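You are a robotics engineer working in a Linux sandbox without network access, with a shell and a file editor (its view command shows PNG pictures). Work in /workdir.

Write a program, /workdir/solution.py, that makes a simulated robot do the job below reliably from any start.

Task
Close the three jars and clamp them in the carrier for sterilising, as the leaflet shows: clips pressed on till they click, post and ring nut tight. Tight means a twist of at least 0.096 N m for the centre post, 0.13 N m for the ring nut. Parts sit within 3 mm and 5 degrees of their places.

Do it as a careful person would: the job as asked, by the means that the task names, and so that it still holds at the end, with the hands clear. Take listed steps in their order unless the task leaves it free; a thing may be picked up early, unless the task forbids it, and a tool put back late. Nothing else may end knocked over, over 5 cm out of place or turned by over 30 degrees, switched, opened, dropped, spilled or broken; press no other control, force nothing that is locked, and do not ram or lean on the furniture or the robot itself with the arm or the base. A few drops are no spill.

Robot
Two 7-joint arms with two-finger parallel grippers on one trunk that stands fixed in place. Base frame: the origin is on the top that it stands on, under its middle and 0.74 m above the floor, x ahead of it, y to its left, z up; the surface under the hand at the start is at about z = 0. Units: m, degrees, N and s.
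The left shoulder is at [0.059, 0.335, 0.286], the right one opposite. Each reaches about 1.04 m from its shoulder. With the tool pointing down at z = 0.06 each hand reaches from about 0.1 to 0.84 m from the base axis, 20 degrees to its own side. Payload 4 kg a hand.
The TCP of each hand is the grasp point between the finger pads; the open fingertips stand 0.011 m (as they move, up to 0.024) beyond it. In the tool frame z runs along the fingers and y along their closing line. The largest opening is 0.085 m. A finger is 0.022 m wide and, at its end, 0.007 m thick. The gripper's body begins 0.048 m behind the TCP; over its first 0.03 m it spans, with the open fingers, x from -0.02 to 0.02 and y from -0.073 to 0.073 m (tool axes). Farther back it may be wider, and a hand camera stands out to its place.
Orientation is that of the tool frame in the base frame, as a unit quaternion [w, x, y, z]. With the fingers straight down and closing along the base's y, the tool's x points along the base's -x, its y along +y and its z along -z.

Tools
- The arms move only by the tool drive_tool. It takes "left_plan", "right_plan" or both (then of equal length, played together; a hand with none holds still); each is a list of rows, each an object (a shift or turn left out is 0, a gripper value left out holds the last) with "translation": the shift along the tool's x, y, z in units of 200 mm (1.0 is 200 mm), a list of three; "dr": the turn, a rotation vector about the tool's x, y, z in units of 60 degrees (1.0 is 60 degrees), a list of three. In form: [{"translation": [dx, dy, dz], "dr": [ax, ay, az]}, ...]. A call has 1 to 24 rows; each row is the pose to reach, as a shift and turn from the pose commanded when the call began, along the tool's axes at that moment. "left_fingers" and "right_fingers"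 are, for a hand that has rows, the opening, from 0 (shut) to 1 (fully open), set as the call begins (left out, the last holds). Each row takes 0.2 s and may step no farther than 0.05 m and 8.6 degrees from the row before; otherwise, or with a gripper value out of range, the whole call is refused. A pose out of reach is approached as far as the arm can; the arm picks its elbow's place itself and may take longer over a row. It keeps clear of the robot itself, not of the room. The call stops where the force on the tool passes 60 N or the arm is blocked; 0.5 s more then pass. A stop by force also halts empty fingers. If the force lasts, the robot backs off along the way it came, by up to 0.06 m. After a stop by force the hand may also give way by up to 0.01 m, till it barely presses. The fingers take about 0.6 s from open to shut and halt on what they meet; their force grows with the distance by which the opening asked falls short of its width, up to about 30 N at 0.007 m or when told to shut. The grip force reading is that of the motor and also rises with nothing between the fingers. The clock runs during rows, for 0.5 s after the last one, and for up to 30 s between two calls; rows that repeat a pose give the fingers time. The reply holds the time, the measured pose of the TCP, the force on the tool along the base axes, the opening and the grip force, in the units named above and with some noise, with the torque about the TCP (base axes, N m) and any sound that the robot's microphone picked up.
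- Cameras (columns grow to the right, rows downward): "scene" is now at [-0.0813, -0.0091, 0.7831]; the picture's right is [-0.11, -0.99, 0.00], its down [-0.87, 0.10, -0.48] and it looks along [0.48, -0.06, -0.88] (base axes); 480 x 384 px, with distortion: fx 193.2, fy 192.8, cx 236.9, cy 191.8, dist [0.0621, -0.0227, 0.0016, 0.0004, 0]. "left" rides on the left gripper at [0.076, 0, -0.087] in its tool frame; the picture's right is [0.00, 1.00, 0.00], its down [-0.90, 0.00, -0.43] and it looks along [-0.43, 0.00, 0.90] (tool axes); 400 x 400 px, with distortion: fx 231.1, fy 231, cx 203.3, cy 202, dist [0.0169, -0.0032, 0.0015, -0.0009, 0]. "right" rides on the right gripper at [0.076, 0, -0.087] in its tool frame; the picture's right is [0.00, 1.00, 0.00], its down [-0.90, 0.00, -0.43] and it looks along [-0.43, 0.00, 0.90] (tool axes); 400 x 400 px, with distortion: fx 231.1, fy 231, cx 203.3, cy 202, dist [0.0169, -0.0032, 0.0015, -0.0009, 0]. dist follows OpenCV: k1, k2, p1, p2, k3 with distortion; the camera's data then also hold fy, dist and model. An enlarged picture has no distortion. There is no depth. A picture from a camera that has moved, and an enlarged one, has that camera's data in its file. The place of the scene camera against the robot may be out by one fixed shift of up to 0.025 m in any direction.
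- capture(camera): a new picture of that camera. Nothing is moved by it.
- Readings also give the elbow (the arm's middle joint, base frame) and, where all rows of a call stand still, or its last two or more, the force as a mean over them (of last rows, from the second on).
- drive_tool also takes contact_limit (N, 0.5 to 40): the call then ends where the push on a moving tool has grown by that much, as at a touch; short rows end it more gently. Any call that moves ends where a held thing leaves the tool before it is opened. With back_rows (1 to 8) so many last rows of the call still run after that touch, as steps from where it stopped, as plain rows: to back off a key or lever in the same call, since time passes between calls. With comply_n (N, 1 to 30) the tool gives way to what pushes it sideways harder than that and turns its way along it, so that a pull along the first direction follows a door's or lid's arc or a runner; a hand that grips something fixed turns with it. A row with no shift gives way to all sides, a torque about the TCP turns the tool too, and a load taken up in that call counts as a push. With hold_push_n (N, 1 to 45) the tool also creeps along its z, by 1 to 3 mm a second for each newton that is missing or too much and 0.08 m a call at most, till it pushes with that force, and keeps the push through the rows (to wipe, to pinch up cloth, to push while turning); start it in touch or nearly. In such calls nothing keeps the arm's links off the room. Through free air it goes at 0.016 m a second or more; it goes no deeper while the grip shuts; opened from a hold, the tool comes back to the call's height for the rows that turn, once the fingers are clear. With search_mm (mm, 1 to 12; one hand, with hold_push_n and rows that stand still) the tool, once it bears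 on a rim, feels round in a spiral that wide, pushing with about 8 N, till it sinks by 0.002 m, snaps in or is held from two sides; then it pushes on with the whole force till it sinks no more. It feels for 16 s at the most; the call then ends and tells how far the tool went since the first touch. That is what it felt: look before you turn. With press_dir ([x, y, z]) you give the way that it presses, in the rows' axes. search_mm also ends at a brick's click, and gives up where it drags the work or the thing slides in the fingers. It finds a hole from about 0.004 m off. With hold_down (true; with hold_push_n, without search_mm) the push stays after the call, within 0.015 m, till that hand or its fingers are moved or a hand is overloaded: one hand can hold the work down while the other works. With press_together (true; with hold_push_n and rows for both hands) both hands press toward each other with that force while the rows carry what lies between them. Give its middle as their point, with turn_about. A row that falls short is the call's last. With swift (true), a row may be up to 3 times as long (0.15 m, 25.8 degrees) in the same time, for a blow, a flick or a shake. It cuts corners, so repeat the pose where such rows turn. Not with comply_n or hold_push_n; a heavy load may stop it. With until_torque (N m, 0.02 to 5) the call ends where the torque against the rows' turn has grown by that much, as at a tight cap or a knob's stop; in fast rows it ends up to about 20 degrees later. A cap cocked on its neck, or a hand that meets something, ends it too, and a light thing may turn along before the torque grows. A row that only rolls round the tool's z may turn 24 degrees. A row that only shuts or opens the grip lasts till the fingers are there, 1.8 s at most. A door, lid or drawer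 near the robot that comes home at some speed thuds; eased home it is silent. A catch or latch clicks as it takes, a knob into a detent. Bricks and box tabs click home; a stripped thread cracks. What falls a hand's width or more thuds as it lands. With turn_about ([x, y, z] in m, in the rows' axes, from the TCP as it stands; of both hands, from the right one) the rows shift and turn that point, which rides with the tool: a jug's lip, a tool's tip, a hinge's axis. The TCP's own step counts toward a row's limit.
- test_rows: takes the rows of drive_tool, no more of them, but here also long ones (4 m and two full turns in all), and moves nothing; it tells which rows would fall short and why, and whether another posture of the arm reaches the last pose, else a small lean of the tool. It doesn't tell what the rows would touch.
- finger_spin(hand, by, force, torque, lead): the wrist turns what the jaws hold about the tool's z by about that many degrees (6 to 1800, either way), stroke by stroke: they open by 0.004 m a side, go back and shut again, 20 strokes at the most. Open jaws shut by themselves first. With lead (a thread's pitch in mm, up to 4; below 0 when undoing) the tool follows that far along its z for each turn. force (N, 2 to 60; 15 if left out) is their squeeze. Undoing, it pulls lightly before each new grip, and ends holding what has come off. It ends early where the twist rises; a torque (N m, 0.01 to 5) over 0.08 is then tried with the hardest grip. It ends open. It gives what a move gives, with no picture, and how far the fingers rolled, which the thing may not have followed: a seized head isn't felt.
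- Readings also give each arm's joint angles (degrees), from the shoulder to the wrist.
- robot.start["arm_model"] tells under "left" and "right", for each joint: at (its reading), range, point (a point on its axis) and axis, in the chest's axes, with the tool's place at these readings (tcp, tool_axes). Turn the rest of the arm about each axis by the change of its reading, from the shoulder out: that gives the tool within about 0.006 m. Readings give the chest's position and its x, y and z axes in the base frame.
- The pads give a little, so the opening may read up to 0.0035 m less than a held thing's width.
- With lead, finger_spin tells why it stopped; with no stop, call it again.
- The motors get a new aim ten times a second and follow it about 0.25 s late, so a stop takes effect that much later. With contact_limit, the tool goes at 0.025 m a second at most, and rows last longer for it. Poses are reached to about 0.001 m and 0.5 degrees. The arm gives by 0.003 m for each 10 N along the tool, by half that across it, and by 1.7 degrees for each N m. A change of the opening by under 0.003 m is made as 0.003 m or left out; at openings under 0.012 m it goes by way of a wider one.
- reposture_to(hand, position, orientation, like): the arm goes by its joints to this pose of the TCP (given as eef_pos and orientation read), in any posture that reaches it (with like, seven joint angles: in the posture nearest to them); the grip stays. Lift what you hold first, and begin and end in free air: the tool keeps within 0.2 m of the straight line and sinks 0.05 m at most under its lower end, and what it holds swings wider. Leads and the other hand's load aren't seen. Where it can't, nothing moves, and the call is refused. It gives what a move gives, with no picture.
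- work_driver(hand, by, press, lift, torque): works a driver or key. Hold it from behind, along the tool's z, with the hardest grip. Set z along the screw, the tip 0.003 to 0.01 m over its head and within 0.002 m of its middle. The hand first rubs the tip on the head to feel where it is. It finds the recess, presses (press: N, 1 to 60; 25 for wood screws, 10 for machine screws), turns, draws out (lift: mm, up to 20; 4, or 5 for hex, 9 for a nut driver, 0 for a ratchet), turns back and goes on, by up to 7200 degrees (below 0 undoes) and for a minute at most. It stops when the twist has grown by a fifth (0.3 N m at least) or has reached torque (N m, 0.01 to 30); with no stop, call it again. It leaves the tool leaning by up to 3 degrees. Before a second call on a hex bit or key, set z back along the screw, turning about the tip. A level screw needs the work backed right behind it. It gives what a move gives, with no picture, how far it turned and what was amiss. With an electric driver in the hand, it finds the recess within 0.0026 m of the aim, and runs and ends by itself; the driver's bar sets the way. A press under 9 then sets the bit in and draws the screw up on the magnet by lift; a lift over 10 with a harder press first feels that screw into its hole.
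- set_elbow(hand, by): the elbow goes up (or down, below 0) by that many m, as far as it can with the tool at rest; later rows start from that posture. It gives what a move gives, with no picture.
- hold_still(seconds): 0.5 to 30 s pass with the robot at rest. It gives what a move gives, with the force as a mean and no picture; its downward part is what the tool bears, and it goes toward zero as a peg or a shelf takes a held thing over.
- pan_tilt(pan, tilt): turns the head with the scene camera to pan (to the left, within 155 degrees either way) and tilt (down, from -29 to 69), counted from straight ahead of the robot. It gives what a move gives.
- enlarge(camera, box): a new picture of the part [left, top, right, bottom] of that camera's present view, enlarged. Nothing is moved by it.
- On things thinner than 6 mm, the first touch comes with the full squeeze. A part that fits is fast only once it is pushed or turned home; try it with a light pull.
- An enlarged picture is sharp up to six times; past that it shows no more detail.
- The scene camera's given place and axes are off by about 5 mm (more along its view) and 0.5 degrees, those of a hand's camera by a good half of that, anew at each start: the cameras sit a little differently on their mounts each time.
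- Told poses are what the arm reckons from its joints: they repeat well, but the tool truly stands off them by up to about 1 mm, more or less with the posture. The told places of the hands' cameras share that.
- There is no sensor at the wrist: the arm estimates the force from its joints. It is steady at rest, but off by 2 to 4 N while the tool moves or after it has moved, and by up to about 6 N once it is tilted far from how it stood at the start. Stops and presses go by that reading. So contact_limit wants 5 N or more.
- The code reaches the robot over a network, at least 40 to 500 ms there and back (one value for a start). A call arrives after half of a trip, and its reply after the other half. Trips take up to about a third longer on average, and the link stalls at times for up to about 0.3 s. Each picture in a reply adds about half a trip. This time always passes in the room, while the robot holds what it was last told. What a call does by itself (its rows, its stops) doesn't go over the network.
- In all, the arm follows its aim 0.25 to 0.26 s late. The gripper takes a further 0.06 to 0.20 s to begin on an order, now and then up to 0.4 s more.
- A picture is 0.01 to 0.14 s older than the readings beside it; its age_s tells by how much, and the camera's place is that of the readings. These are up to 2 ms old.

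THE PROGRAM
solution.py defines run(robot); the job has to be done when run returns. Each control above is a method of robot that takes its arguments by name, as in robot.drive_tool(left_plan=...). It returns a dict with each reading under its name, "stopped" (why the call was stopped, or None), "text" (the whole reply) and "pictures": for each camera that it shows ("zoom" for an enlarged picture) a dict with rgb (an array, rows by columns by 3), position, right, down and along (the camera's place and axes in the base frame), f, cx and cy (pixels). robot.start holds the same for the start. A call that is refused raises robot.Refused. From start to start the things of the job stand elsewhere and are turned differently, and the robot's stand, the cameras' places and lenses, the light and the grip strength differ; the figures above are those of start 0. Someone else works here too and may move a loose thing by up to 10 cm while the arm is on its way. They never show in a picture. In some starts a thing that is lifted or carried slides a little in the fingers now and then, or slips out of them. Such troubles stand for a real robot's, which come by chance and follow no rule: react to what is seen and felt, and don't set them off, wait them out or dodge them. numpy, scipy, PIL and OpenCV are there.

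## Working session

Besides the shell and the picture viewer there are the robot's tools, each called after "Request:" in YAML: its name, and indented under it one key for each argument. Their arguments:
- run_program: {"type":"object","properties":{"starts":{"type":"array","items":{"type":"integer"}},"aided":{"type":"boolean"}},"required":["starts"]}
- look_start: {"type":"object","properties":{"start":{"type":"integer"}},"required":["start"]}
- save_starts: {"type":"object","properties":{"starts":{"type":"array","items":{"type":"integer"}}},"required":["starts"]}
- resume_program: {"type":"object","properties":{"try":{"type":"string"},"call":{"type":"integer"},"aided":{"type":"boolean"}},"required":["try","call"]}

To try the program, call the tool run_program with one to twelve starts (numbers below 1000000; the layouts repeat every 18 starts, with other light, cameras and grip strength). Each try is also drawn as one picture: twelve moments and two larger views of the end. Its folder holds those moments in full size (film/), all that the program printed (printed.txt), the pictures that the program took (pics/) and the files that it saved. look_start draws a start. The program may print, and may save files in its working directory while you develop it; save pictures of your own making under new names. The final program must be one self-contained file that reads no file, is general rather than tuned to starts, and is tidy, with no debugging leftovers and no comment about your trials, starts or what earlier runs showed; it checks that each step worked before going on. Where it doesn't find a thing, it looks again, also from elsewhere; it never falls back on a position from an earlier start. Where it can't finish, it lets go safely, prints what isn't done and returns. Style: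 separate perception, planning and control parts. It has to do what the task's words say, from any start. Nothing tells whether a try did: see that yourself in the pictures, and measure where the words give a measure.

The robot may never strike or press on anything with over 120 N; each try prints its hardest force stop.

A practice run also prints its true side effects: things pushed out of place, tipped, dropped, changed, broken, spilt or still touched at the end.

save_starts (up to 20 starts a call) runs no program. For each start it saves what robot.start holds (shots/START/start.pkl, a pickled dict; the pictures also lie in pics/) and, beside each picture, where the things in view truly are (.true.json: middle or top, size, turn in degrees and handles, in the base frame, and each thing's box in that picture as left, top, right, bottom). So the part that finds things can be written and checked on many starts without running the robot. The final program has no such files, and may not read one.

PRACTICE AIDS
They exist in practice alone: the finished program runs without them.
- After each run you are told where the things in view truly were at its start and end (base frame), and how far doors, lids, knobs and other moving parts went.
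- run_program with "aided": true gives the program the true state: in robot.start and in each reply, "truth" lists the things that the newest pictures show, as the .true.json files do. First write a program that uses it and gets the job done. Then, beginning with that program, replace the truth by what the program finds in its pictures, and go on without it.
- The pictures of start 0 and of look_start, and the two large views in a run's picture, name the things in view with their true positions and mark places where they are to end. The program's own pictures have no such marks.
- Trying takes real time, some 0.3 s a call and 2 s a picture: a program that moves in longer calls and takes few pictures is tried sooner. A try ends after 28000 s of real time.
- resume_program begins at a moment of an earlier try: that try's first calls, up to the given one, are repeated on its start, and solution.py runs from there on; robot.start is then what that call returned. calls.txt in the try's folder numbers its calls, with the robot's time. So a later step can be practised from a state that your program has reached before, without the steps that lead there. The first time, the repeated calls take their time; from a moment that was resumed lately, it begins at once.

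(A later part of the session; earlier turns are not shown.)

View /workdir/runs/035_start207/film.png

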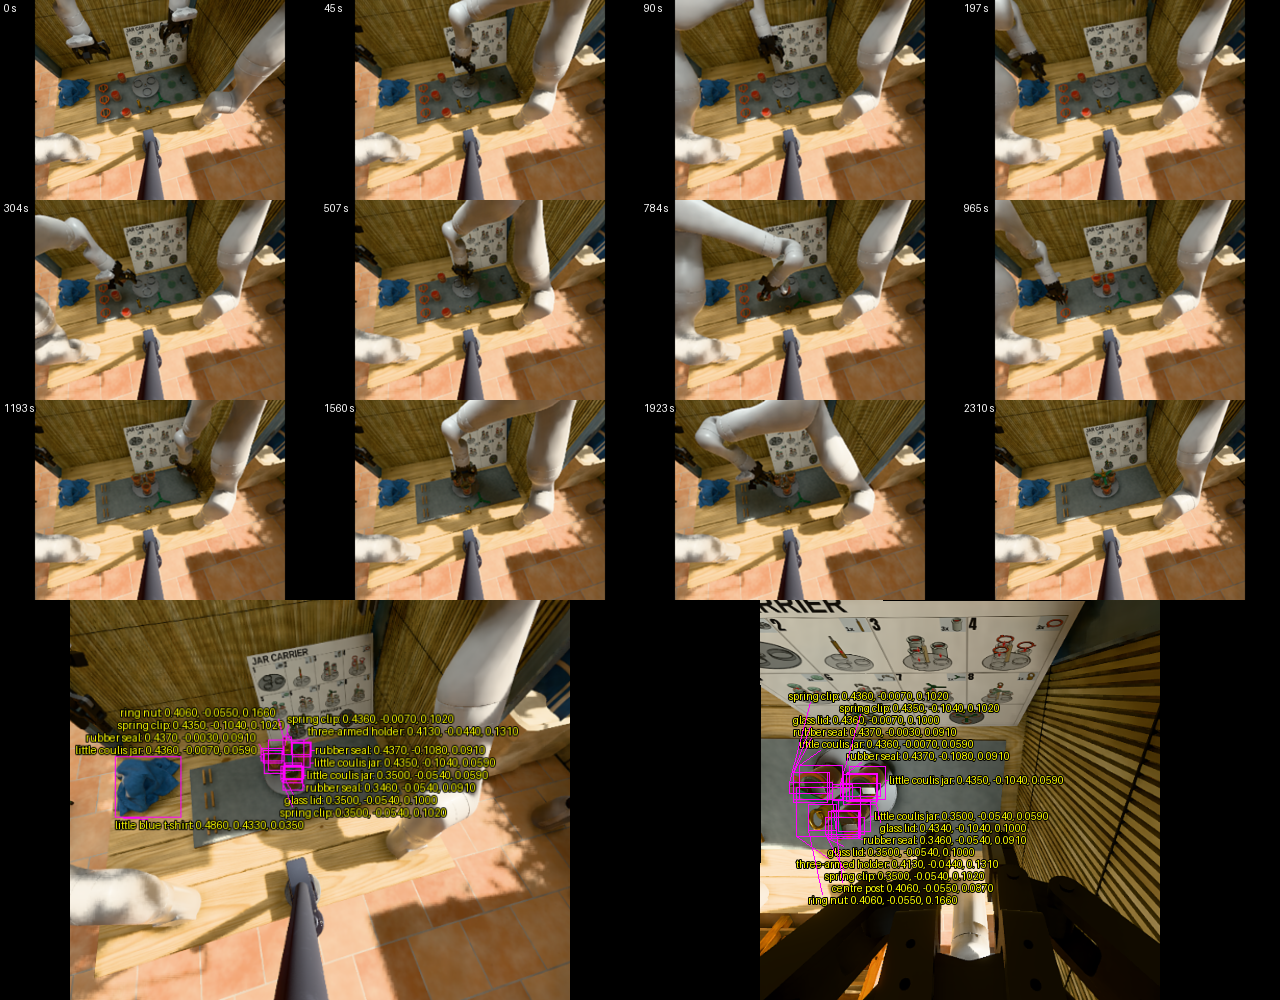

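```bash
cd /workdir; ls runs/035_start207 runs/035_start207/film; head -c 600 runs/035_start207/calls.txt; echo; grep -nE "finger_spin" runs/035_start207/calls.txt | cut -c1-260; tail -22 runs/035_start207/calls.txt | cut -c1-200; cat tools/final.py | head -30
```

```text
runs/035_start207:
calls.txt
film
film.png
pics
printed.txt
solution.py

runs/035_start207/film:
00_0s.png
01_45s.png
02_90s.png
03_197s.png
04_304s.png
05_507s.png
06_784s.png
07_965s.png
08_1193s.png
09_1560s.png
10_1923s.png
11_2310s.png
1 0.1 s capture
2 0.3 s enlarge
3 6.8 s reposture_to
4 9.0 s reposture_to
5 9.9 s drive_tool
6 11.1 s hold_still
7 11.2 s enlarge
8 13.1 s drive_tool
9 14.8 s drive_tool
10 16.1 s drive_tool
11 17.3 s hold_still
12 17.4 s enlarge
13 22.6 s drive_tool
14 24.7 s drive_tool
15 26.3 s drive_tool
16 27.5 s hold_still
17 27.6 s enlarge
18 31.2 s drive_tool
19 32.4 s hold_still
20 32.5 s enlarge
21 34.5 s drive_tool
22 36.1 s drive_tool
23 37.8 s drive_tool
24 39.7 s drive_tool
25 40.8 s hold_still
26 41.0 s enlarge
27 43.0 s drive_tool
28 44.8 s drive_tool
29 46.4 s drive_tool
30 47.6 s hold_still
3
270:270 507.1 s finger_spin
271:271 570.9 s finger_spin
272:272 581.7 s finger_spin
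273:273 593.1 s finger_spin
1316 2264.3 s drive_tool
1317 2269.8 s drive_tool
1318 2271.0 s drive_tool
1319 2276.5 s drive_tool
1320 2277.9 s drive_tool
1321 2285.4 s drive_tool
1322 2286.4 s drive_tool
1323 2287.5 s drive_tool
1324 2292.9 s drive_tool
1325 2294.0 s drive_tool
1326 2295.2 s drive_tool
1327 2297.7 s drive_tool
1328 2298.7 s drive_tool
1329 2300.0 s drive_tool
1330 2301.0 s drive_tool
1331 2302.0 s drive_tool
1332 2303.1 s drive_tool
1333 2304.2 s drive_tool
1334 2305.7 s drive_tool
1335 2306.9 s drive_tool
1336 2308.6 s drive_tool
1337 2310.1 s drive_tool
"""Errors of the finished assembly, from the truth that a development run saw last."""
import sys,pickle,glob,numpy as np
def wrap(a,p): return (a+p/2)%p-p/2
for run in sys.argv[1:]:
    ns=sorted(int(f.split('/')[-1][:-4]) for f in glob.glob(f'/workdir/runs/{run}/p/[0-9]*.pkl'))
    T=pickle.load(open(f'/workdir/runs/{run}/p/{ns[-1]}.pkl','rb'))['truth']
    by=lambda n:[t for t in T if n in t['name'].split()[-1]]
    base=[t for t in T if 'base' in t['name']][0]; c=np.array(base['centre'][:2])*1e3; y=wrap(base['yaw']-30,60)
    print(run,'base',c.round(1),'yaw',base['yaw'],'dy %.1f'%y)
    for n,p,o in (('seal',120,30),('clip',180,90),('holder',120,30)):
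        print('  ',n,[round(wrap(t['yaw']-o-y,p),1) for t in by(n)],end='')
    print('  jar',[round(float(np.hypot(*(np.array(t['centre'][:2])*1e3-c)))-57,1) for t in by('jar')])
```

```bash
cd /workdir && for s in 108 134 135 136 137 138 139; do echo "$s post: $(grep 'finge' runs/034_start$s/log.txt | grep -v drive | tail -1 | grep -oE "\[['\"].*" | cut -c1-170)"; echo "    nut Mz: $(grep "until_torque': 0.3" runs/034_start$s/log.txt | tail -3 | grep -oE "Mz [-0-9.]+" | tr '\n' ' ')"; done; cmp solution.py /tmp/solution_035.py && echo unchanged
```

```text
108 post: 
    nut Mz: Mz -0.11 Mz 0.03 Mz -0.02 
134 post: ['fingers rolled: 0.0', 'strokes: 2', 'stopped: the twist at the wrist rose to the torque asked for']
    nut Mz: Mz -0.08 Mz -0.1 Mz -0.04 
135 post: ['fingers rolled: 0.0', 'strokes: 2', 'stopped: the twist at the wrist rose to the torque asked for']
    nut Mz: Mz -0.15 Mz -0.11 Mz -0.18 
136 post: ['fingers rolled: 2.0', 'strokes: 2', 'stopped: the twist at the wrist rose to the torque asked for']
    nut Mz: Mz -0.1 Mz -0.14 Mz -0.1 
137 post: ['fingers rolled: 1.0', 'strokes: 2', 'stopped: the twist at the wrist rose to the torque asked for']
    nut Mz: Mz 0.21 Mz 0.28 Mz 0.21 
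138 post: 
    nut Mz: Mz -0.05 Mz -0.04 Mz 0.01 
139 post: 
    nut Mz: Mz 0.2 Mz 0.02 Mz 0.2 
unchanged
```

Request:
run_program:
  starts: [212,213,214,215,216,217,218,219,220,221,222,223]

```text
start 212: the program ran to its end; ended at 1227 s after 756 calls; force stops 0; side effects: none; picture: runs/036_start212/film.png
truly, at the start (base frame, m): little coulis jar middle [0.233, 0.102, 0.05], turned 156.0 degrees; rubber seal middle [0.269, 0.235, 0.019], turned -90.0 degrees; glass lid middle [0.217, -0.303, 0.018], turned 168.0 degrees; little coulis jar middle [0.373, 0.101, 0.05], turned -104.0 degrees; rubber seal middle [0.365, 0.235, 0.019], turned -90.0 degrees; glass lid middle [0.365, -0.24, 0.018], turned -90.0 degrees; little coulis jar middle [0.489, 0.116, 0.05], turned 149.0 degrees; rubber seal middle [0.461, 0.235, 0.019], turned -90.0 degrees; glass lid middle [0.45, -0.261, 0.018], turned -2.0 degrees; three-armed holder middle [0.278, -0.13, 0.018], turned 90.0 degrees; spring clip middle [0.327, -0.396, 0.017], turned 81.0 degrees; spring clip middle [0.213, -0.402, 0.017], turned 121.0 degrees; spring clip middle [0.422, -0.41, 0.017], turned 157.0 degrees; centre post middle [0.255, 0.015, 0.072], turned -90.0 degrees; ring nut middle [0.351, -0.316, 0.02], turned 22.0 degrees; jar carrier leaflet middle [0.63, -0.22, 0.133], turned -90.0 degrees
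truly, at the end (base frame, m): little coulis jar middle [0.434, -0.104, 0.059], turned -99.0 degrees; rubber seal middle [0.436, -0.108, 0.091], turned 30.0 degrees; glass lid middle [0.217, -0.303, 0.018], turned 168.0 degrees; little coulis jar middle [0.35, -0.055, 0.059], turned -120.0 degrees; rubber seal middle [0.346, -0.055, 0.091], turned -90.0 degrees; glass lid middle [0.355, 0.009, 0.027], turned 39.0 degrees; little coulis jar middle [0.434, -0.007, 0.059], turned 150.0 degrees; rubber seal middle [0.436, -0.003, 0.091], turned 150.0 degrees; glass lid middle [0.434, -0.007, 0.1], turned 75.0 degrees; three-armed holder middle [0.278, -0.13, 0.018], turned 90.0 degrees; spring clip middle [0.327, -0.396, 0.017], turned 81.0 degrees; spring clip middle [0.213, -0.402, 0.017], turned 121.0 degrees; spring clip middle [0.423, -0.41, 0.017], turned 157.0 degrees; centre post middle [0.405, -0.055, 0.087], turned -86.0 degrees; ring nut middle [0.351, -0.316, 0.02], turned 22.0 degrees; little blue t-shirt middle [0.486, 0.433, 0.035], its own corners (two of the hem, then the upper outer ends) [[0.411, 0.435, 0.002], [0.477, 0.44, 0.001], [0.539, 0.342, 0.001], [0.428, 0.515, 0.001]], the middle of its top edge [0.575, 0.41, 0.002], 21% lying open
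Setback: the right arm was stopped: stopped (right hand): the held thing left the tool; the commanded pose is now the measured one.
Giving up: no lid can be reached.
Not fitted: lid, lid, clip, clip, clip, holder, nut.

start 213: the program ran to its end; ended at 2090 s after 1100 calls; force stops 0; side effects: none; picture: runs/036_start213/film.png
truly, at the start (base frame, m): little coulis jar middle [0.098, 0.122, 0.029], turned 100.0 degrees; rubber seal middle [0.219, 0.235, 0.019], turned -90.0 degrees; glass lid middle [0.219, -0.24, 0.018], turned -90.0 degrees; little coulis jar middle [0.299, 0.113, 0.05], turned -135.0 degrees; rubber seal middle [0.315, 0.235, 0.019], turned -90.0 degrees; glass lid middle [0.315, -0.24, 0.018], turned -90.0 degrees; little coulis jar middle [0.447, 0.145, 0.05], turned 156.0 degrees; rubber seal middle [0.411, 0.235, 0.019], turned -90.0 degrees; glass lid middle [0.411, -0.24, 0.018], turned -90.0 degrees; three-armed holder middle [0.228, -0.13, 0.018], turned 90.0 degrees; spring clip middle [0.176, -0.34, 0.017], turned 180.0 degrees; spring clip middle [0.316, -0.411, 0.017], turned 36.0 degrees; spring clip middle [0.442, -0.335, 0.017], turned -116.0 degrees; centre post middle [0.205, 0.015, 0.072], turned -90.0 degrees; ring nut middle [0.2, -0.045, 0.037], turned -90.0 degrees; jar carrier leaflet middle [0.58, -0.22, 0.133], turned -90.0 degrees
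truly, at the end (base frame, m): little coulis jar middle [0.383, -0.105, 0.059], turned -107.0 degrees; rubber seal middle [0.385, -0.108, 0.091], turned 29.0 degrees; glass lid middle [0.383, -0.104, 0.1], turned -135.0 degrees; little coulis jar middle [0.3, -0.055, 0.059], turned -178.0 degrees; rubber seal middle [0.296, -0.056, 0.091], turned -91.0 degrees; glass lid middle [0.299, -0.056, 0.1], turned -100.0 degrees; little coulis jar middle [0.384, -0.007, 0.059], turned 138.0 degrees; rubber seal middle [0.386, -0.004, 0.091], turned 149.0 degrees; glass lid middle [0.383, -0.007, 0.1], turned -18.0 degrees; three-armed holder middle [0.361, -0.044, 0.131], turned 151.0 degrees; spring clip middle [0.384, -0.007, 0.102], turned 90.0 degrees; spring clip middle [0.383, -0.105, 0.102], turned -90.0 degrees; spring clip middle [0.3, -0.055, 0.102], turned 89.0 degrees; centre post middle [0.355, -0.055, 0.087], turned -166.0 degrees; ring nut middle [0.355, -0.055, 0.166], turned -80.0 degrees; little blue t-shirt middle [0.436, 0.433, 0.035], its own corners (two of the hem, then the upper outer ends) [[0.361, 0.434, 0.002], [0.427, 0.44, 0.001], [0.489, 0.341, 0.001], [0.378, 0.515, 0.001]], the middle of its top edge [0.526, 0.41, 0.002], 21% lying open
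The jars are closed and clamped.

start 214: the program ran to its end; ended at 2276 s after 1216 calls; force stops 0; side effects: none; picture: runs/036_start214/film.png
truly, at the start (base frame, m): little coulis jar middle [0.164, 0.023, 0.03], turned 110.0 degrees; rubber seal middle [0.269, 0.235, 0.019], turned -90.0 degrees; glass lid middle [0.269, -0.24, 0.018], turned -90.0 degrees; little coulis jar middle [0.355, 0.124, 0.05], turned 126.0 degrees; rubber seal middle [0.365, 0.235, 0.019], turned -90.0 degrees; glass lid middle [0.365, -0.24, 0.018], turned -90.0 degrees; little coulis jar middle [0.578, 0.098, 0.03], turned -100.0 degrees; rubber seal middle [0.461, 0.235, 0.019], turned -90.0 degrees; glass lid middle [0.461, -0.24, 0.018], turned -90.0 degrees; three-armed holder middle [0.278, -0.13, 0.018], turned 90.0 degrees; spring clip middle [0.271, -0.326, 0.017], turned -81.0 degrees; spring clip middle [0.302, -0.393, 0.017], turned -12.0 degrees; spring clip middle [0.469, -0.372, 0.017], turned 96.0 degrees; centre post middle [0.255, 0.015, 0.072], turned -90.0 degrees; ring nut middle [0.201, -0.032, 0.012], turned 1.0 degrees; jar carrier leaflet middle [0.63, -0.22, 0.133], turned -90.0 degrees
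truly, at the end (base frame, m): little coulis jar middle [0.433, -0.102, 0.059], turned -112.0 degrees; rubber seal middle [0.434, -0.105, 0.091], turned 30.0 degrees; glass lid middle [0.432, -0.102, 0.1], turned -33.0 degrees; little coulis jar middle [0.433, -0.005, 0.059], turned 117.0 degrees; rubber seal middle [0.346, -0.054, 0.091], turned -90.0 degrees; glass lid middle [0.35, -0.055, 0.1], turned -42.0 degrees; little coulis jar middle [0.349, -0.054, 0.059], turned 98.0 degrees; rubber seal middle [0.435, -0.002, 0.091], turned 151.0 degrees; glass lid middle [0.433, -0.005, 0.1], turned -53.0 degrees; three-armed holder middle [0.41, -0.066, 0.131], turned 29.0 degrees; spring clip middle [0.349, -0.054, 0.102], turned -90.0 degrees; spring clip middle [0.433, -0.102, 0.102], turned 90.0 degrees; spring clip middle [0.433, -0.005, 0.102], turned 90.0 degrees; centre post middle [0.404, -0.054, 0.087], turned -39.0 degrees; ring nut middle [0.404, -0.054, 0.166], turned 74.0 degrees; little blue t-shirt middle [0.486, 0.433, 0.035], its own corners (two of the hem, then the upper outer ends) [[0.411, 0.435, 0.002], [0.477, 0.44, 0.001], [0.539, 0.342, 0.001], [0.428, 0.515, 0.001]], the middle of its top edge [0.575, 0.41, 0.002], 21% lying open
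Setback: the post does not show where it should be.
The jars are closed and clamped.

start 215: the program ran to its end; ended at 2010 s after 1181 calls; force stops 0; side effects: none; picture: runs/036_start215/film.png
truly, at the start (base frame, m): little coulis jar middle [0.218, 0.145, 0.05], turned -122.0 degrees; rubber seal middle [0.269, 0.235, 0.019], turned -90.0 degrees; glass lid middle [0.227, -0.239, 0.018], turned 85.0 degrees; little coulis jar middle [0.372, 0.113, 0.05], turned -37.0 degrees; rubber seal middle [0.365, 0.235, 0.019], turned -90.0 degrees; glass lid middle [0.425, -0.205, 0.018], turned 160.0 degrees; little coulis jar middle [0.584, 0.128, 0.03], turned -106.0 degrees; rubber seal middle [0.461, 0.235, 0.019], turned -90.0 degrees; glass lid middle [0.455, -0.29, 0.018], turned -1.0 degrees; three-armed holder middle [0.278, -0.13, 0.018], turned 90.0 degrees; spring clip middle [0.27, -0.415, 0.014], turned 12.0 degrees; spring clip middle [0.326, -0.358, 0.017], turned 96.0 degrees; spring clip middle [0.424, -0.387, 0.017], turned -109.0 degrees; centre post middle [0.255, 0.015, 0.072], turned -90.0 degrees; ring nut middle [0.218, 0.017, 0.014], turned 66.0 degrees; jar carrier leaflet middle [0.63, -0.202, 0.133], turned -91.0 degrees
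truly, at the end (base frame, m): little coulis jar middle [0.348, -0.054, 0.059], turned 172.0 degrees; rubber seal middle [0.435, -0.108, 0.091], turned -149.0 degrees; glass lid middle [0.434, -0.104, 0.1], turned 31.0 degrees; little coulis jar middle [0.434, -0.007, 0.059], turned -59.0 degrees; rubber seal middle [0.345, -0.054, 0.091], turned -90.0 degrees; glass lid middle [0.433, -0.007, 0.1], turned -170.0 degrees; little coulis jar middle [0.433, -0.104, 0.059], turned 147.0 degrees; rubber seal middle [0.435, -0.004, 0.091], turned 151.0 degrees; glass lid middle [0.348, -0.054, 0.1], turned 35.0 degrees; three-armed holder middle [0.411, -0.044, 0.131], turned 151.0 degrees; spring clip middle [0.433, -0.104, 0.102], turned -89.0 degrees; spring clip middle [0.434, -0.007, 0.102], turned 90.0 degrees; spring clip middle [0.348, -0.054, 0.102], turned 90.0 degrees; centre post middle [0.405, -0.055, 0.087], turned -125.0 degrees; ring nut middle [0.405, -0.055, 0.166], turned -138.0 degrees; little blue t-shirt middle [0.486, 0.433, 0.035], its own corners (two of the hem, then the upper outer ends) [[0.411, 0.435, 0.002], [0.477, 0.44, 0.001], [0.539, 0.342, 0.001], [0.428, 0.515, 0.001]], the middle of its top edge [0.575, 0.41, 0.002], 21% lying open
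Setback: the left arm was stopped: stopped in row 7 (left hand): the held thing left the tool; the commanded pose is now the measured one.
The jars are closed and clamped.

start 216: the program ran to its end; ended at 1878 s after 941 calls; force stops 0; side effects: none; picture: runs/036_start216/film.png
truly, at the start (base frame, m): little coulis jar middle [0.247, 0.106, 0.05], turned 169.0 degrees; rubber seal middle [0.269, 0.235, 0.019], turned -90.0 degrees; glass lid middle [0.235, -0.237, 0.018], turned -93.0 degrees; little coulis jar middle [0.371, 0.096, 0.05], turned -8.0 degrees; rubber seal middle [0.365, 0.235, 0.019], turned -90.0 degrees; glass lid middle [0.365, -0.24, 0.018], turned -90.0 degrees; little coulis jar middle [0.47, 0.152, 0.05], turned -179.0 degrees; rubber seal middle [0.461, 0.235, 0.019], turned -90.0 degrees; glass lid middle [0.461, -0.24, 0.018], turned -90.0 degrees; three-armed holder middle [0.278, -0.13, 0.018], turned 90.0 degrees; spring clip middle [0.274, -0.329, 0.017], turned -70.0 degrees; spring clip middle [0.228, -0.355, 0.017], turned 121.0 degrees; spring clip middle [0.453, -0.319, 0.017], turned 83.0 degrees; centre post middle [0.255, 0.015, 0.072], turned -90.0 degrees; ring nut middle [0.212, -0.008, 0.014], turned 88.0 degrees; jar carrier leaflet middle [0.629, -0.204, 0.133], turned -90.0 degrees
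truly, at the end (base frame, m): little coulis jar middle [0.434, -0.103, 0.059], turned -91.0 degrees; rubber seal middle [0.436, -0.107, 0.091], turned 30.0 degrees; glass lid middle [0.433, -0.103, 0.1], turned -144.0 degrees; little coulis jar middle [0.348, -0.055, 0.059], turned -40.0 degrees; rubber seal middle [0.345, -0.055, 0.091], turned -90.0 degrees; glass lid middle [0.349, -0.055, 0.1], turned -60.0 degrees; little coulis jar middle [0.432, -0.006, 0.059], turned 144.0 degrees; rubber seal middle [0.434, -0.003, 0.091], turned 150.0 degrees; glass lid middle [0.431, -0.006, 0.1], turned -23.0 degrees; three-armed holder middle [0.411, -0.065, 0.131], turned 30.0 degrees; spring clip middle [0.434, -0.103, 0.102], turned 90.0 degrees; spring clip middle [0.432, -0.006, 0.102], turned -90.0 degrees; spring clip middle [0.348, -0.055, 0.102], turned 90.0 degrees; centre post middle [0.405, -0.055, 0.087], turned -113.0 degrees; ring nut middle [0.405, -0.055, 0.166], turned -19.0 degrees; little blue t-shirt middle [0.486, 0.433, 0.035], its own corners (two of the hem, then the upper outer ends) [[0.411, 0.434, 0.002], [0.477, 0.44, 0.001], [0.539, 0.341, 0.001], [0.428, 0.515, 0.001]], the middle of its top edge [0.576, 0.41, 0.002], 21% lying open
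The jars are closed and clamped.

start 217: the program ran to its end; ended at 2090 s after 1093 calls; force stops 0; side effects: none; picture: runs/036_start217/film.png
truly, at the start (base frame, m): little coulis jar middle [0.225, 0.08, 0.05], turned -62.0 degrees; rubber seal middle [0.269, 0.235, 0.019], turned -90.0 degrees; glass lid middle [0.209, -0.256, 0.016], turned 116.0 degrees; little coulis jar middle [0.365, 0.13, 0.05], turned -90.0 degrees; rubber seal middle [0.365, 0.235, 0.019], turned -90.0 degrees; glass lid middle [0.365, -0.24, 0.018], turned -90.0 degrees; little coulis jar middle [0.488, 0.107, 0.05], turned -172.0 degrees; rubber seal middle [0.461, 0.235, 0.019], turned -90.0 degrees; glass lid middle [0.456, -0.207, 0.018], turned -25.0 degrees; three-armed holder middle [0.278, -0.13, 0.018], turned 90.0 degrees; spring clip middle [0.262, -0.396, 0.017], turned 4.0 degrees; spring clip middle [0.334, -0.307, 0.017], turned 14.0 degrees; spring clip middle [0.429, -0.389, 0.017], turned 165.0 degrees; centre post middle [0.255, 0.015, 0.072], turned -90.0 degrees; ring nut middle [0.27, -0.023, 0.02], turned 150.0 degrees; carrier base middle [0.405, -0.055, 0.025], turned -90.0 degrees
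truly, at the end (base frame, m): little coulis jar middle [0.435, -0.104, 0.059], turned -14.0 degrees; rubber seal middle [0.436, -0.107, 0.091], turned 28.0 degrees; glass lid middle [0.435, -0.105, 0.1], turned 71.0 degrees; little coulis jar middle [0.349, -0.055, 0.059], turned -144.0 degrees; rubber seal middle [0.345, -0.055, 0.091], turned -90.0 degrees; glass lid middle [0.348, -0.055, 0.1], turned -54.0 degrees; little coulis jar middle [0.433, -0.008, 0.059], turned 173.0 degrees; rubber seal middle [0.435, -0.004, 0.091], turned 152.0 degrees; glass lid middle [0.433, -0.008, 0.1], turned 63.0 degrees; three-armed holder middle [0.412, -0.066, 0.131], turned 30.0 degrees; spring clip middle [0.435, -0.104, 0.102], turned 89.0 degrees; spring clip middle [0.349, -0.055, 0.102], turned 90.0 degrees; spring clip middle [0.433, -0.008, 0.102], turned -89.0 degrees; centre post middle [0.406, -0.055, 0.087], turned -52.0 degrees; ring nut middle [0.406, -0.055, 0.166], turned 114.0 degrees; little blue t-shirt middle [0.486, 0.433, 0.035], its own corners (two of the hem, then the upper outer ends) [[0.411, 0.434, 0.002], [0.477, 0.44, 0.001], [0.539, 0.341, 0.001], [0.428, 0.515, 0.001]], the middle of its top edge [0.576, 0.41, 0.002], 21% lying open
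Setback: the jar is not where it was.
Setback: the left arm was stopped: stopped in row 10 (left hand): the held thing left the tool; the commanded pose is now the measured one.
The jars are closed and clamped.

start 218: the program ran to its end; ended at 1970 s after 1052 calls; force stops 0; side effects: none; picture: runs/036_start218/film.png
truly, at the start (base frame, m): little coulis jar middle [0.223, 0.147, 0.05], turned -143.0 degrees; rubber seal middle [0.269, 0.235, 0.019], turned -90.0 degrees; glass lid middle [0.358, -0.412, 0.017], turned -132.0 degrees; little coulis jar middle [0.368, 0.11, 0.05], turned 151.0 degrees; rubber seal middle [0.365, 0.235, 0.019], turned -90.0 degrees; glass lid middle [0.365, -0.24, 0.018], turned -90.0 degrees; little coulis jar middle [0.495, 0.134, 0.05], turned 134.0 degrees; rubber seal middle [0.461, 0.235, 0.019], turned -90.0 degrees; glass lid middle [0.482, -0.207, 0.018], turned -77.0 degrees; three-armed holder middle [0.215, -0.111, 0.018], turned -155.0 degrees; spring clip middle [0.214, -0.398, 0.017], turned -108.0 degrees; spring clip middle [0.308, -0.296, 0.017], turned -171.0 degrees; spring clip middle [0.482, -0.406, 0.017], turned 84.0 degrees; centre post middle [0.255, 0.015, 0.072], turned -90.0 degrees; ring nut middle [0.257, 0.055, 0.02], turned 38.0 degrees; jar carrier leaflet middle [0.632, -0.228, 0.133], turned -89.0 degrees
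truly, at the end (base frame, m): little coulis jar middle [0.432, -0.104, 0.059], turned -102.0 degrees; rubber seal middle [0.434, -0.107, 0.091], turned 30.0 degrees; glass lid middle [0.432, -0.104, 0.1], turned 106.0 degrees; little coulis jar middle [0.348, -0.056, 0.059], turned 144.0 degrees; rubber seal middle [0.344, -0.056, 0.091], turned -89.0 degrees; glass lid middle [0.349, -0.056, 0.1], turned -56.0 degrees; little coulis jar middle [0.432, -0.007, 0.059], turned 102.0 degrees; rubber seal middle [0.434, -0.004, 0.091], turned 149.0 degrees; glass lid middle [0.432, -0.008, 0.1], turned -3.0 degrees; three-armed holder middle [0.41, -0.043, 0.131], turned 149.0 degrees; spring clip middle [0.432, -0.104, 0.102], turned 91.0 degrees; spring clip middle [0.432, -0.007, 0.102], turned 91.0 degrees; spring clip middle [0.348, -0.056, 0.102], turned 92.0 degrees; centre post middle [0.404, -0.055, 0.087], turned -116.0 degrees; ring nut middle [0.404, -0.055, 0.166], turned 93.0 degrees; little blue t-shirt middle [0.486, 0.433, 0.035], its own corners (two of the hem, then the upper outer ends) [[0.411, 0.435, 0.002], [0.477, 0.44, 0.001], [0.539, 0.342, 0.001], [0.428, 0.515, 0.001]], the middle of its top edge [0.575, 0.41, 0.002], 21% lying open
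The jars are closed and clamped.

start 219: the program ran to its end; ended at 2366 s after 1121 calls; force stops 0; side effects: none; picture: runs/036_start219/film.png
truly, at the start (base frame, m): little coulis jar middle [0.233, 0.059, 0.05], turned -121.0 degrees; rubber seal middle [0.269, 0.185, 0.019], turned -90.0 degrees; glass lid middle [0.281, -0.289, 0.018], turned -176.0 degrees; little coulis jar middle [0.389, 0.046, 0.05], turned 85.0 degrees; rubber seal middle [0.365, 0.185, 0.019], turned -90.0 degrees; glass lid middle [0.365, -0.29, 0.018], turned -90.0 degrees; little coulis jar middle [0.507, 0.057, 0.05], turned 84.0 degrees; rubber seal middle [0.461, 0.185, 0.019], turned -90.0 degrees; glass lid middle [0.467, -0.274, 0.018], turned -131.0 degrees; three-armed holder middle [0.278, -0.18, 0.018], turned 90.0 degrees; spring clip middle [0.3, -0.459, 0.018], turned -37.0 degrees; spring clip middle [0.255, -0.384, 0.017], turned -87.0 degrees; spring clip middle [0.422, -0.423, 0.017], turned -36.0 degrees; centre post middle [0.255, -0.035, 0.072], turned -90.0 degrees; ring nut middle [0.201, -0.071, 0.015], turned -90.0 degrees; jar carrier leaflet middle [0.638, -0.266, 0.133], turned -89.0 degrees
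truly, at the end (base frame, m): little coulis jar middle [0.434, -0.153, 0.059], turned -33.0 degrees; rubber seal middle [0.436, -0.157, 0.091], turned 31.0 degrees; glass lid middle [0.434, -0.153, 0.1], turned 170.0 degrees; little coulis jar middle [0.35, -0.105, 0.059], turned 114.0 degrees; rubber seal middle [0.346, -0.105, 0.091], turned -91.0 degrees; glass lid middle [0.35, -0.104, 0.1], turned -49.0 degrees; little coulis jar middle [0.435, -0.055, 0.059], turned 62.0 degrees; rubber seal middle [0.437, -0.052, 0.091], turned 148.0 degrees; glass lid middle [0.435, -0.055, 0.1], turned -68.0 degrees; three-armed holder middle [0.413, -0.092, 0.131], turned 150.0 degrees; spring clip middle [0.434, -0.153, 0.102], turned -92.0 degrees; spring clip middle [0.35, -0.105, 0.102], turned -91.0 degrees; spring clip middle [0.435, -0.055, 0.102], turned 90.0 degrees; centre post middle [0.406, -0.104, 0.087], turned -133.0 degrees; ring nut middle [0.406, -0.104, 0.166], turned 71.0 degrees; little blue t-shirt middle [0.486, 0.383, 0.035], its own corners (two of the hem, then the upper outer ends) [[0.411, 0.385, 0.002], [0.477, 0.39, 0.001], [0.539, 0.292, 0.001], [0.428, 0.465, 0.001]], the middle of its top edge [0.575, 0.36, 0.002], 21% lying open
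Setback: the jar is not where it was.
The jars are closed and clamped.

start 220: the program ran to its end; ended at 2096 s after 1110 calls; force stops 0; side effects: none; picture: runs/036_start220/film.png
truly, at the start (base frame, m): little coulis jar middle [0.169, 0.14, 0.05], turned 122.0 degrees; rubber seal middle [0.219, 0.235, 0.019], turned -90.0 degrees; little coulis jar middle [0.343, 0.112, 0.05], turned 148.0 degrees; rubber seal middle [0.315, 0.235, 0.019], turned -90.0 degrees; glass lid middle [0.315, -0.24, 0.018], turned -90.0 degrees; little coulis jar middle [0.445, 0.116, 0.05], turned -44.0 degrees; rubber seal middle [0.411, 0.235, 0.019], turned -90.0 degrees; glass lid middle [0.411, -0.24, 0.018], turned -90.0 degrees; three-armed holder middle [0.228, -0.13, 0.018], turned 90.0 degrees; spring clip middle [0.244, -0.412, 0.016], turned 31.0 degrees; spring clip middle [0.315, -0.345, 0.03], turned -90.0 degrees; spring clip middle [0.449, -0.358, 0.017], turned -88.0 degrees; centre post middle [0.205, 0.015, 0.072], turned -90.0 degrees; ring nut middle [0.155, -0.036, 0.015], turned -90.0 degrees; jar carrier leaflet middle [0.591, -0.214, 0.133], turned -90.0 degrees; carrier base middle [0.355, -0.055, 0.025], turned -90.0 degrees
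truly, at the end (base frame, m): little coulis jar middle [0.384, -0.105, 0.059], turned 159.0 degrees; rubber seal middle [0.386, -0.108, 0.091], turned 29.0 degrees; glass lid middle [0.384, -0.104, 0.1], turned 15.0 degrees; little coulis jar middle [0.3, -0.055, 0.059], turned 132.0 degrees; rubber seal middle [0.297, -0.055, 0.092], turned -89.0 degrees; glass lid middle [0.301, -0.055, 0.1], turned -119.0 degrees; little coulis jar middle [0.384, -0.006, 0.059], turned -70.0 degrees; rubber seal middle [0.386, -0.003, 0.091], turned 149.0 degrees; glass lid middle [0.384, -0.007, 0.1], turned -44.0 degrees; three-armed holder middle [0.363, -0.044, 0.131], turned 150.0 degrees; spring clip middle [0.384, -0.105, 0.102], turned -91.0 degrees; spring clip middle [0.384, -0.006, 0.102], turned -91.0 degrees; spring clip middle [0.3, -0.055, 0.102], turned 89.0 degrees; centre post middle [0.356, -0.055, 0.087], turned -160.0 degrees; ring nut middle [0.356, -0.055, 0.166], turned 23.0 degrees; little blue t-shirt middle [0.436, 0.433, 0.035], its own corners (two of the hem, then the upper outer ends) [[0.361, 0.434, 0.002], [0.427, 0.44, 0.001], [0.489, 0.341, 0.001], [0.378, 0.515, 0.001]], the middle of its top edge [0.526, 0.41, 0.002], 21% lying open
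The jars are closed and clamped.

start 221: the program ran to its end; ended at 1857 s after 1041 calls; force stops 0; side effects: none; picture: runs/036_start221/film.png
truly, at the start (base frame, m): little coulis jar middle [0.222, 0.093, 0.05], turned -90.0 degrees; rubber seal middle [0.219, 0.235, 0.019], turned -90.0 degrees; little coulis jar middle [0.315, 0.13, 0.05], turned -90.0 degrees; rubber seal middle [0.315, 0.235, 0.019], turned -90.0 degrees; little coulis jar middle [0.419, 0.111, 0.05], turned 75.0 degrees; rubber seal middle [0.411, 0.235, 0.019], turned -90.0 degrees; glass lid middle [0.411, -0.24, 0.018], turned -90.0 degrees; three-armed holder middle [0.228, -0.13, 0.018], turned 90.0 degrees; spring clip middle [0.24, -0.415, 0.014], turned -15.0 degrees; spring clip middle [0.274, -0.314, 0.017], turned 126.0 degrees; spring clip middle [0.348, -0.377, 0.017], turned -39.0 degrees; centre post middle [0.205, 0.015, 0.072], turned -90.0 degrees; ring nut middle [0.2, -0.045, 0.037], turned -90.0 degrees; jar carrier leaflet middle [0.587, -0.215, 0.133], turned -91.0 degrees; carrier base middle [0.355, -0.055, 0.025], turned -90.0 degrees; jar carrier work board middle [0.315, -0.055, 0.012], turned -90.0 degrees
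truly, at the end (base frame, m): little coulis jar middle [0.384, -0.104, 0.059], turned -87.0 degrees; rubber seal middle [0.386, -0.107, 0.091], turned 31.0 degrees; glass lid middle [0.383, -0.104, 0.1], turned -151.0 degrees; little coulis jar middle [0.3, -0.055, 0.059], turned -135.0 degrees; rubber seal middle [0.296, -0.055, 0.091], turned -90.0 degrees; glass lid middle [0.3, -0.055, 0.1], turned -71.0 degrees; little coulis jar middle [0.384, -0.006, 0.059], turned 49.0 degrees; rubber seal middle [0.386, -0.003, 0.091], turned 151.0 degrees; glass lid middle [0.383, -0.006, 0.1], turned 18.0 degrees; three-armed holder middle [0.363, -0.043, 0.131], turned 150.0 degrees; spring clip middle [0.384, -0.104, 0.102], turned -91.0 degrees; spring clip middle [0.384, -0.006, 0.102], turned 90.0 degrees; spring clip middle [0.3, -0.055, 0.102], turned 90.0 degrees; centre post middle [0.355, -0.055, 0.087], turned -167.0 degrees; ring nut middle [0.355, -0.055, 0.166], turned -109.0 degrees; little blue t-shirt middle [0.436, 0.433, 0.035], its own corners (two of the hem, then the upper outer ends) [[0.361, 0.435, 0.002], [0.427, 0.44, 0.001], [0.489, 0.342, 0.001], [0.378, 0.515, 0.001]], the middle of its top edge [0.525, 0.41, 0.002], 21% lying open
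The jars are closed and clamped.

start 222: the program ran to its end; ended at 2072 s after 1105 calls; force stops 0; side effects: none; picture: runs/036_start222/film.png
truly, at the start (base frame, m): little coulis jar middle [0.143, 0.091, 0.029], turned -97.0 degrees; rubber seal middle [0.269, 0.235, 0.019], turned -90.0 degrees; glass lid middle [0.257, -0.253, 0.018], turned -68.0 degrees; little coulis jar middle [0.365, 0.13, 0.05], turned -90.0 degrees; rubber seal middle [0.365, 0.235, 0.019], turned -90.0 degrees; glass lid middle [0.372, -0.258, 0.018], turned -79.0 degrees; little coulis jar middle [0.586, 0.12, 0.029], turned -94.0 degrees; rubber seal middle [0.461, 0.235, 0.019], turned -90.0 degrees; glass lid middle [0.466, -0.265, 0.018], turned -4.0 degrees; three-armed holder middle [0.278, -0.13, 0.018], turned 90.0 degrees; spring clip middle [0.221, -0.363, 0.017], turned -126.0 degrees; spring clip middle [0.338, -0.348, 0.017], turned 93.0 degrees; spring clip middle [0.382, -0.408, 0.017], turned -90.0 degrees; centre post middle [0.255, 0.015, 0.072], turned -90.0 degrees; ring nut middle [0.25, -0.045, 0.037], turned -90.0 degrees; jar carrier leaflet middle [0.632, -0.215, 0.133], turned -89.0 degrees
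truly, at the end (base frame, m): little coulis jar middle [0.433, -0.104, 0.059], turned -144.0 degrees; rubber seal middle [0.435, -0.108, 0.091], turned 30.0 degrees; glass lid middle [0.433, -0.104, 0.1], turned -102.0 degrees; little coulis jar middle [0.433, -0.007, 0.059], turned -115.0 degrees; rubber seal middle [0.344, -0.055, 0.091], turned -90.0 degrees; glass lid middle [0.348, -0.056, 0.1], turned -56.0 degrees; little coulis jar middle [0.348, -0.055, 0.059], turned 86.0 degrees; rubber seal middle [0.435, -0.004, 0.091], turned 150.0 degrees; glass lid middle [0.433, -0.007, 0.1], turned 68.0 degrees; three-armed holder middle [0.411, -0.045, 0.131], turned 147.0 degrees; spring clip middle [0.433, -0.104, 0.102], turned -90.0 degrees; spring clip middle [0.433, -0.007, 0.102], turned -91.0 degrees; spring clip middle [0.348, -0.055, 0.102], turned 89.0 degrees; centre post middle [0.405, -0.055, 0.087], turned -82.0 degrees; ring nut middle [0.405, -0.055, 0.166], turned -121.0 degrees; little blue t-shirt middle [0.486, 0.433, 0.035], its own corners (two of the hem, then the upper outer ends) [[0.411, 0.435, 0.002], [0.477, 0.44, 0.001], [0.539, 0.342, 0.001], [0.428, 0.515, 0.001]], the middle of its top edge [0.575, 0.41, 0.002], 21% lying open
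Setback: the left arm was stopped: stopped in row 5 (left hand): the held thing left the tool; the commanded pose is now the measured one.
The jars are closed and clamped.

start 223: the program ran to its end; ended at 1952 s after 1087 calls; force stops 0; side effects: none; picture: runs/036_start223/film.png
truly, at the start (base frame, m): little coulis jar middle [0.221, 0.144, 0.05], turned 83.0 degrees; rubber seal middle [0.219, 0.235, 0.019], turned -90.0 degrees; glass lid middle [0.163, -0.253, 0.017], turned 122.0 degrees; little coulis jar middle [0.315, 0.13, 0.05], turned -90.0 degrees; rubber seal middle [0.315, 0.235, 0.019], turned -90.0 degrees; glass lid middle [0.315, -0.24, 0.018], turned -90.0 degrees; little coulis jar middle [0.449, 0.111, 0.05], turned -157.0 degrees; rubber seal middle [0.411, 0.235, 0.019], turned -90.0 degrees; glass lid middle [0.411, -0.24, 0.018], turned -90.0 degrees; three-armed holder middle [0.228, -0.13, 0.018], turned 90.0 degrees; spring clip middle [0.254, -0.41, 0.017], turned -32.0 degrees; spring clip middle [0.315, -0.345, 0.03], turned -90.0 degrees; spring clip middle [0.378, -0.341, 0.017], turned -169.0 degrees; centre post middle [0.205, 0.015, 0.072], turned -90.0 degrees; ring nut middle [0.167, 0.057, 0.014], turned 69.0 degrees; jar carrier leaflet middle [0.58, -0.22, 0.133], turned -90.0 degrees
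truly, at the end (base frame, m): little coulis jar middle [0.383, -0.103, 0.059], turned 110.0 degrees; rubber seal middle [0.385, -0.106, 0.091], turned -149.0 degrees; glass lid middle [0.383, -0.102, 0.1], turned 20.0 degrees; little coulis jar middle [0.298, -0.054, 0.059], turned -138.0 degrees; rubber seal middle [0.295, -0.054, 0.091], turned -90.0 degrees; glass lid middle [0.298, -0.055, 0.1], turned 180.0 degrees; little coulis jar middle [0.383, -0.006, 0.059], turned 149.0 degrees; rubber seal middle [0.385, -0.002, 0.091], turned 150.0 degrees; glass lid middle [0.383, -0.006, 0.1], turned -32.0 degrees; three-armed holder middle [0.36, -0.043, 0.131], turned 151.0 degrees; spring clip middle [0.383, -0.103, 0.102], turned -89.0 degrees; spring clip middle [0.383, -0.006, 0.102], turned -89.0 degrees; spring clip middle [0.298, -0.054, 0.102], turned 92.0 degrees; centre post middle [0.354, -0.054, 0.087], turned -114.0 degrees; ring nut middle [0.354, -0.054, 0.166], turned -49.0 degrees; little blue t-shirt middle [0.436, 0.433, 0.035], its own corners (two of the hem, then the upper outer ends) [[0.361, 0.435, 0.002], [0.427, 0.44, 0.001], [0.489, 0.342, 0.001], [0.378, 0.515, 0.001]], the middle of its top edge [0.525, 0.41, 0.002], 21% lying open
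Setback: the left arm was stopped: stopped in row 4 (left hand): the held thing left the tool; the commanded pose is now the measured one.
The jars are closed and clamped.
```

```bash
cd /workdir && cmp solution.py /tmp/solution_035.py && echo same && wc -l solution.py && python3 -m py_compile solution.py && python3 tools/lint.py; grep -nE "open\(|pickle|np\.load|imwrite|truth|\.save\(" solution.py; grep -niE "#.*(start [0-9]|trial|earlier run|debug)" solution.py; ls
```

```text
same
2754 solution.py
unused ['slanted']
unknown attributes ['Refused', 'start', 'vertices']
unread attributes []
lines 2754 longest 120 over 120: 0
__pycache__
build.sh
dev
pics
runs
shots
solution.py
src
start0
tools
v
```

```bash
cd /workdir && grep -n "slanted" solution.py; sed -n 1,30p solution.py; tail -n 40 solution.py
```

```text
1362:def slanted(azimuth, tilt):
1367:DIRECTIONS = np.array([Z] + [slanted(azimuth, tilt) for tilt, step in ((14, 45), (28, 30), (42, 30))
"""Closes three jars and clamps them in the sterilising carrier.

The steps follow the leaflet: centre post, jars, seals, lids, clips, holder, ring nut.
Lengths are in metres and angles in degrees; a pose is a 4 x 4 matrix in the base frame.
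"""
import contextlib
import copy
import functools
import itertools

import cv2
import numpy as np
from scipy import ndimage
from scipy.spatial import ConvexHull
from scipy.spatial.transform import Rotation

MM = 0.001
X, Y, Z = np.eye(3)


class Setback(Exception):
    """A step did not work out, but may be tried again."""


class Unreachable(Setback):
    """There is no free way to a pose."""


def persist(step, *arguments, tries=3):
    """Takes a step, and takes it again if it does not work out."""
            self.handler.pick(move)
            picked = True
            if move.seat:
                self.fitter.fit(move)
            else:
                self.handler.set_down(move.arm, move.goals)
        except Setback as setback:
            print(f"Setback: {setback}.")
            self.planner.shun(move, picked)
            self.handler.clear_hand(move.arm)

    def do(self):
        while seats := self.open_seats():
            if seats[0].moves == self.MOVES:
                raise Setback(f"the {seats[0].kind.name} could not be fitted")
            seats[0].moves += 1
            self.make(persist(self.next_move, tries=self.DEAD_ENDS))

    def wind_up(self):
        """Leaves both hands empty and out of the way."""
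        for arm in self.crew.arms:
            with contextlib.suppress(Setback):
                self.handler.clear_hand(arm)
                self.crew.send_to_rest(arm)


def run(robot):
    try:
        job = Job(robot)
    except Setback as setback:
        print(f"Nothing is done: {setback}.")
        return
    try:
        job.lookout.survey()
        job.do()
    except Exception as trouble:
        print(f"Giving up: {trouble}.")
    job.wind_up()
    undone = ", ".join(seat.kind.name for seat in job.open_seats())
    print(f"Not fitted: {undone}." if undone else "The jars are closed and clamped.")
```

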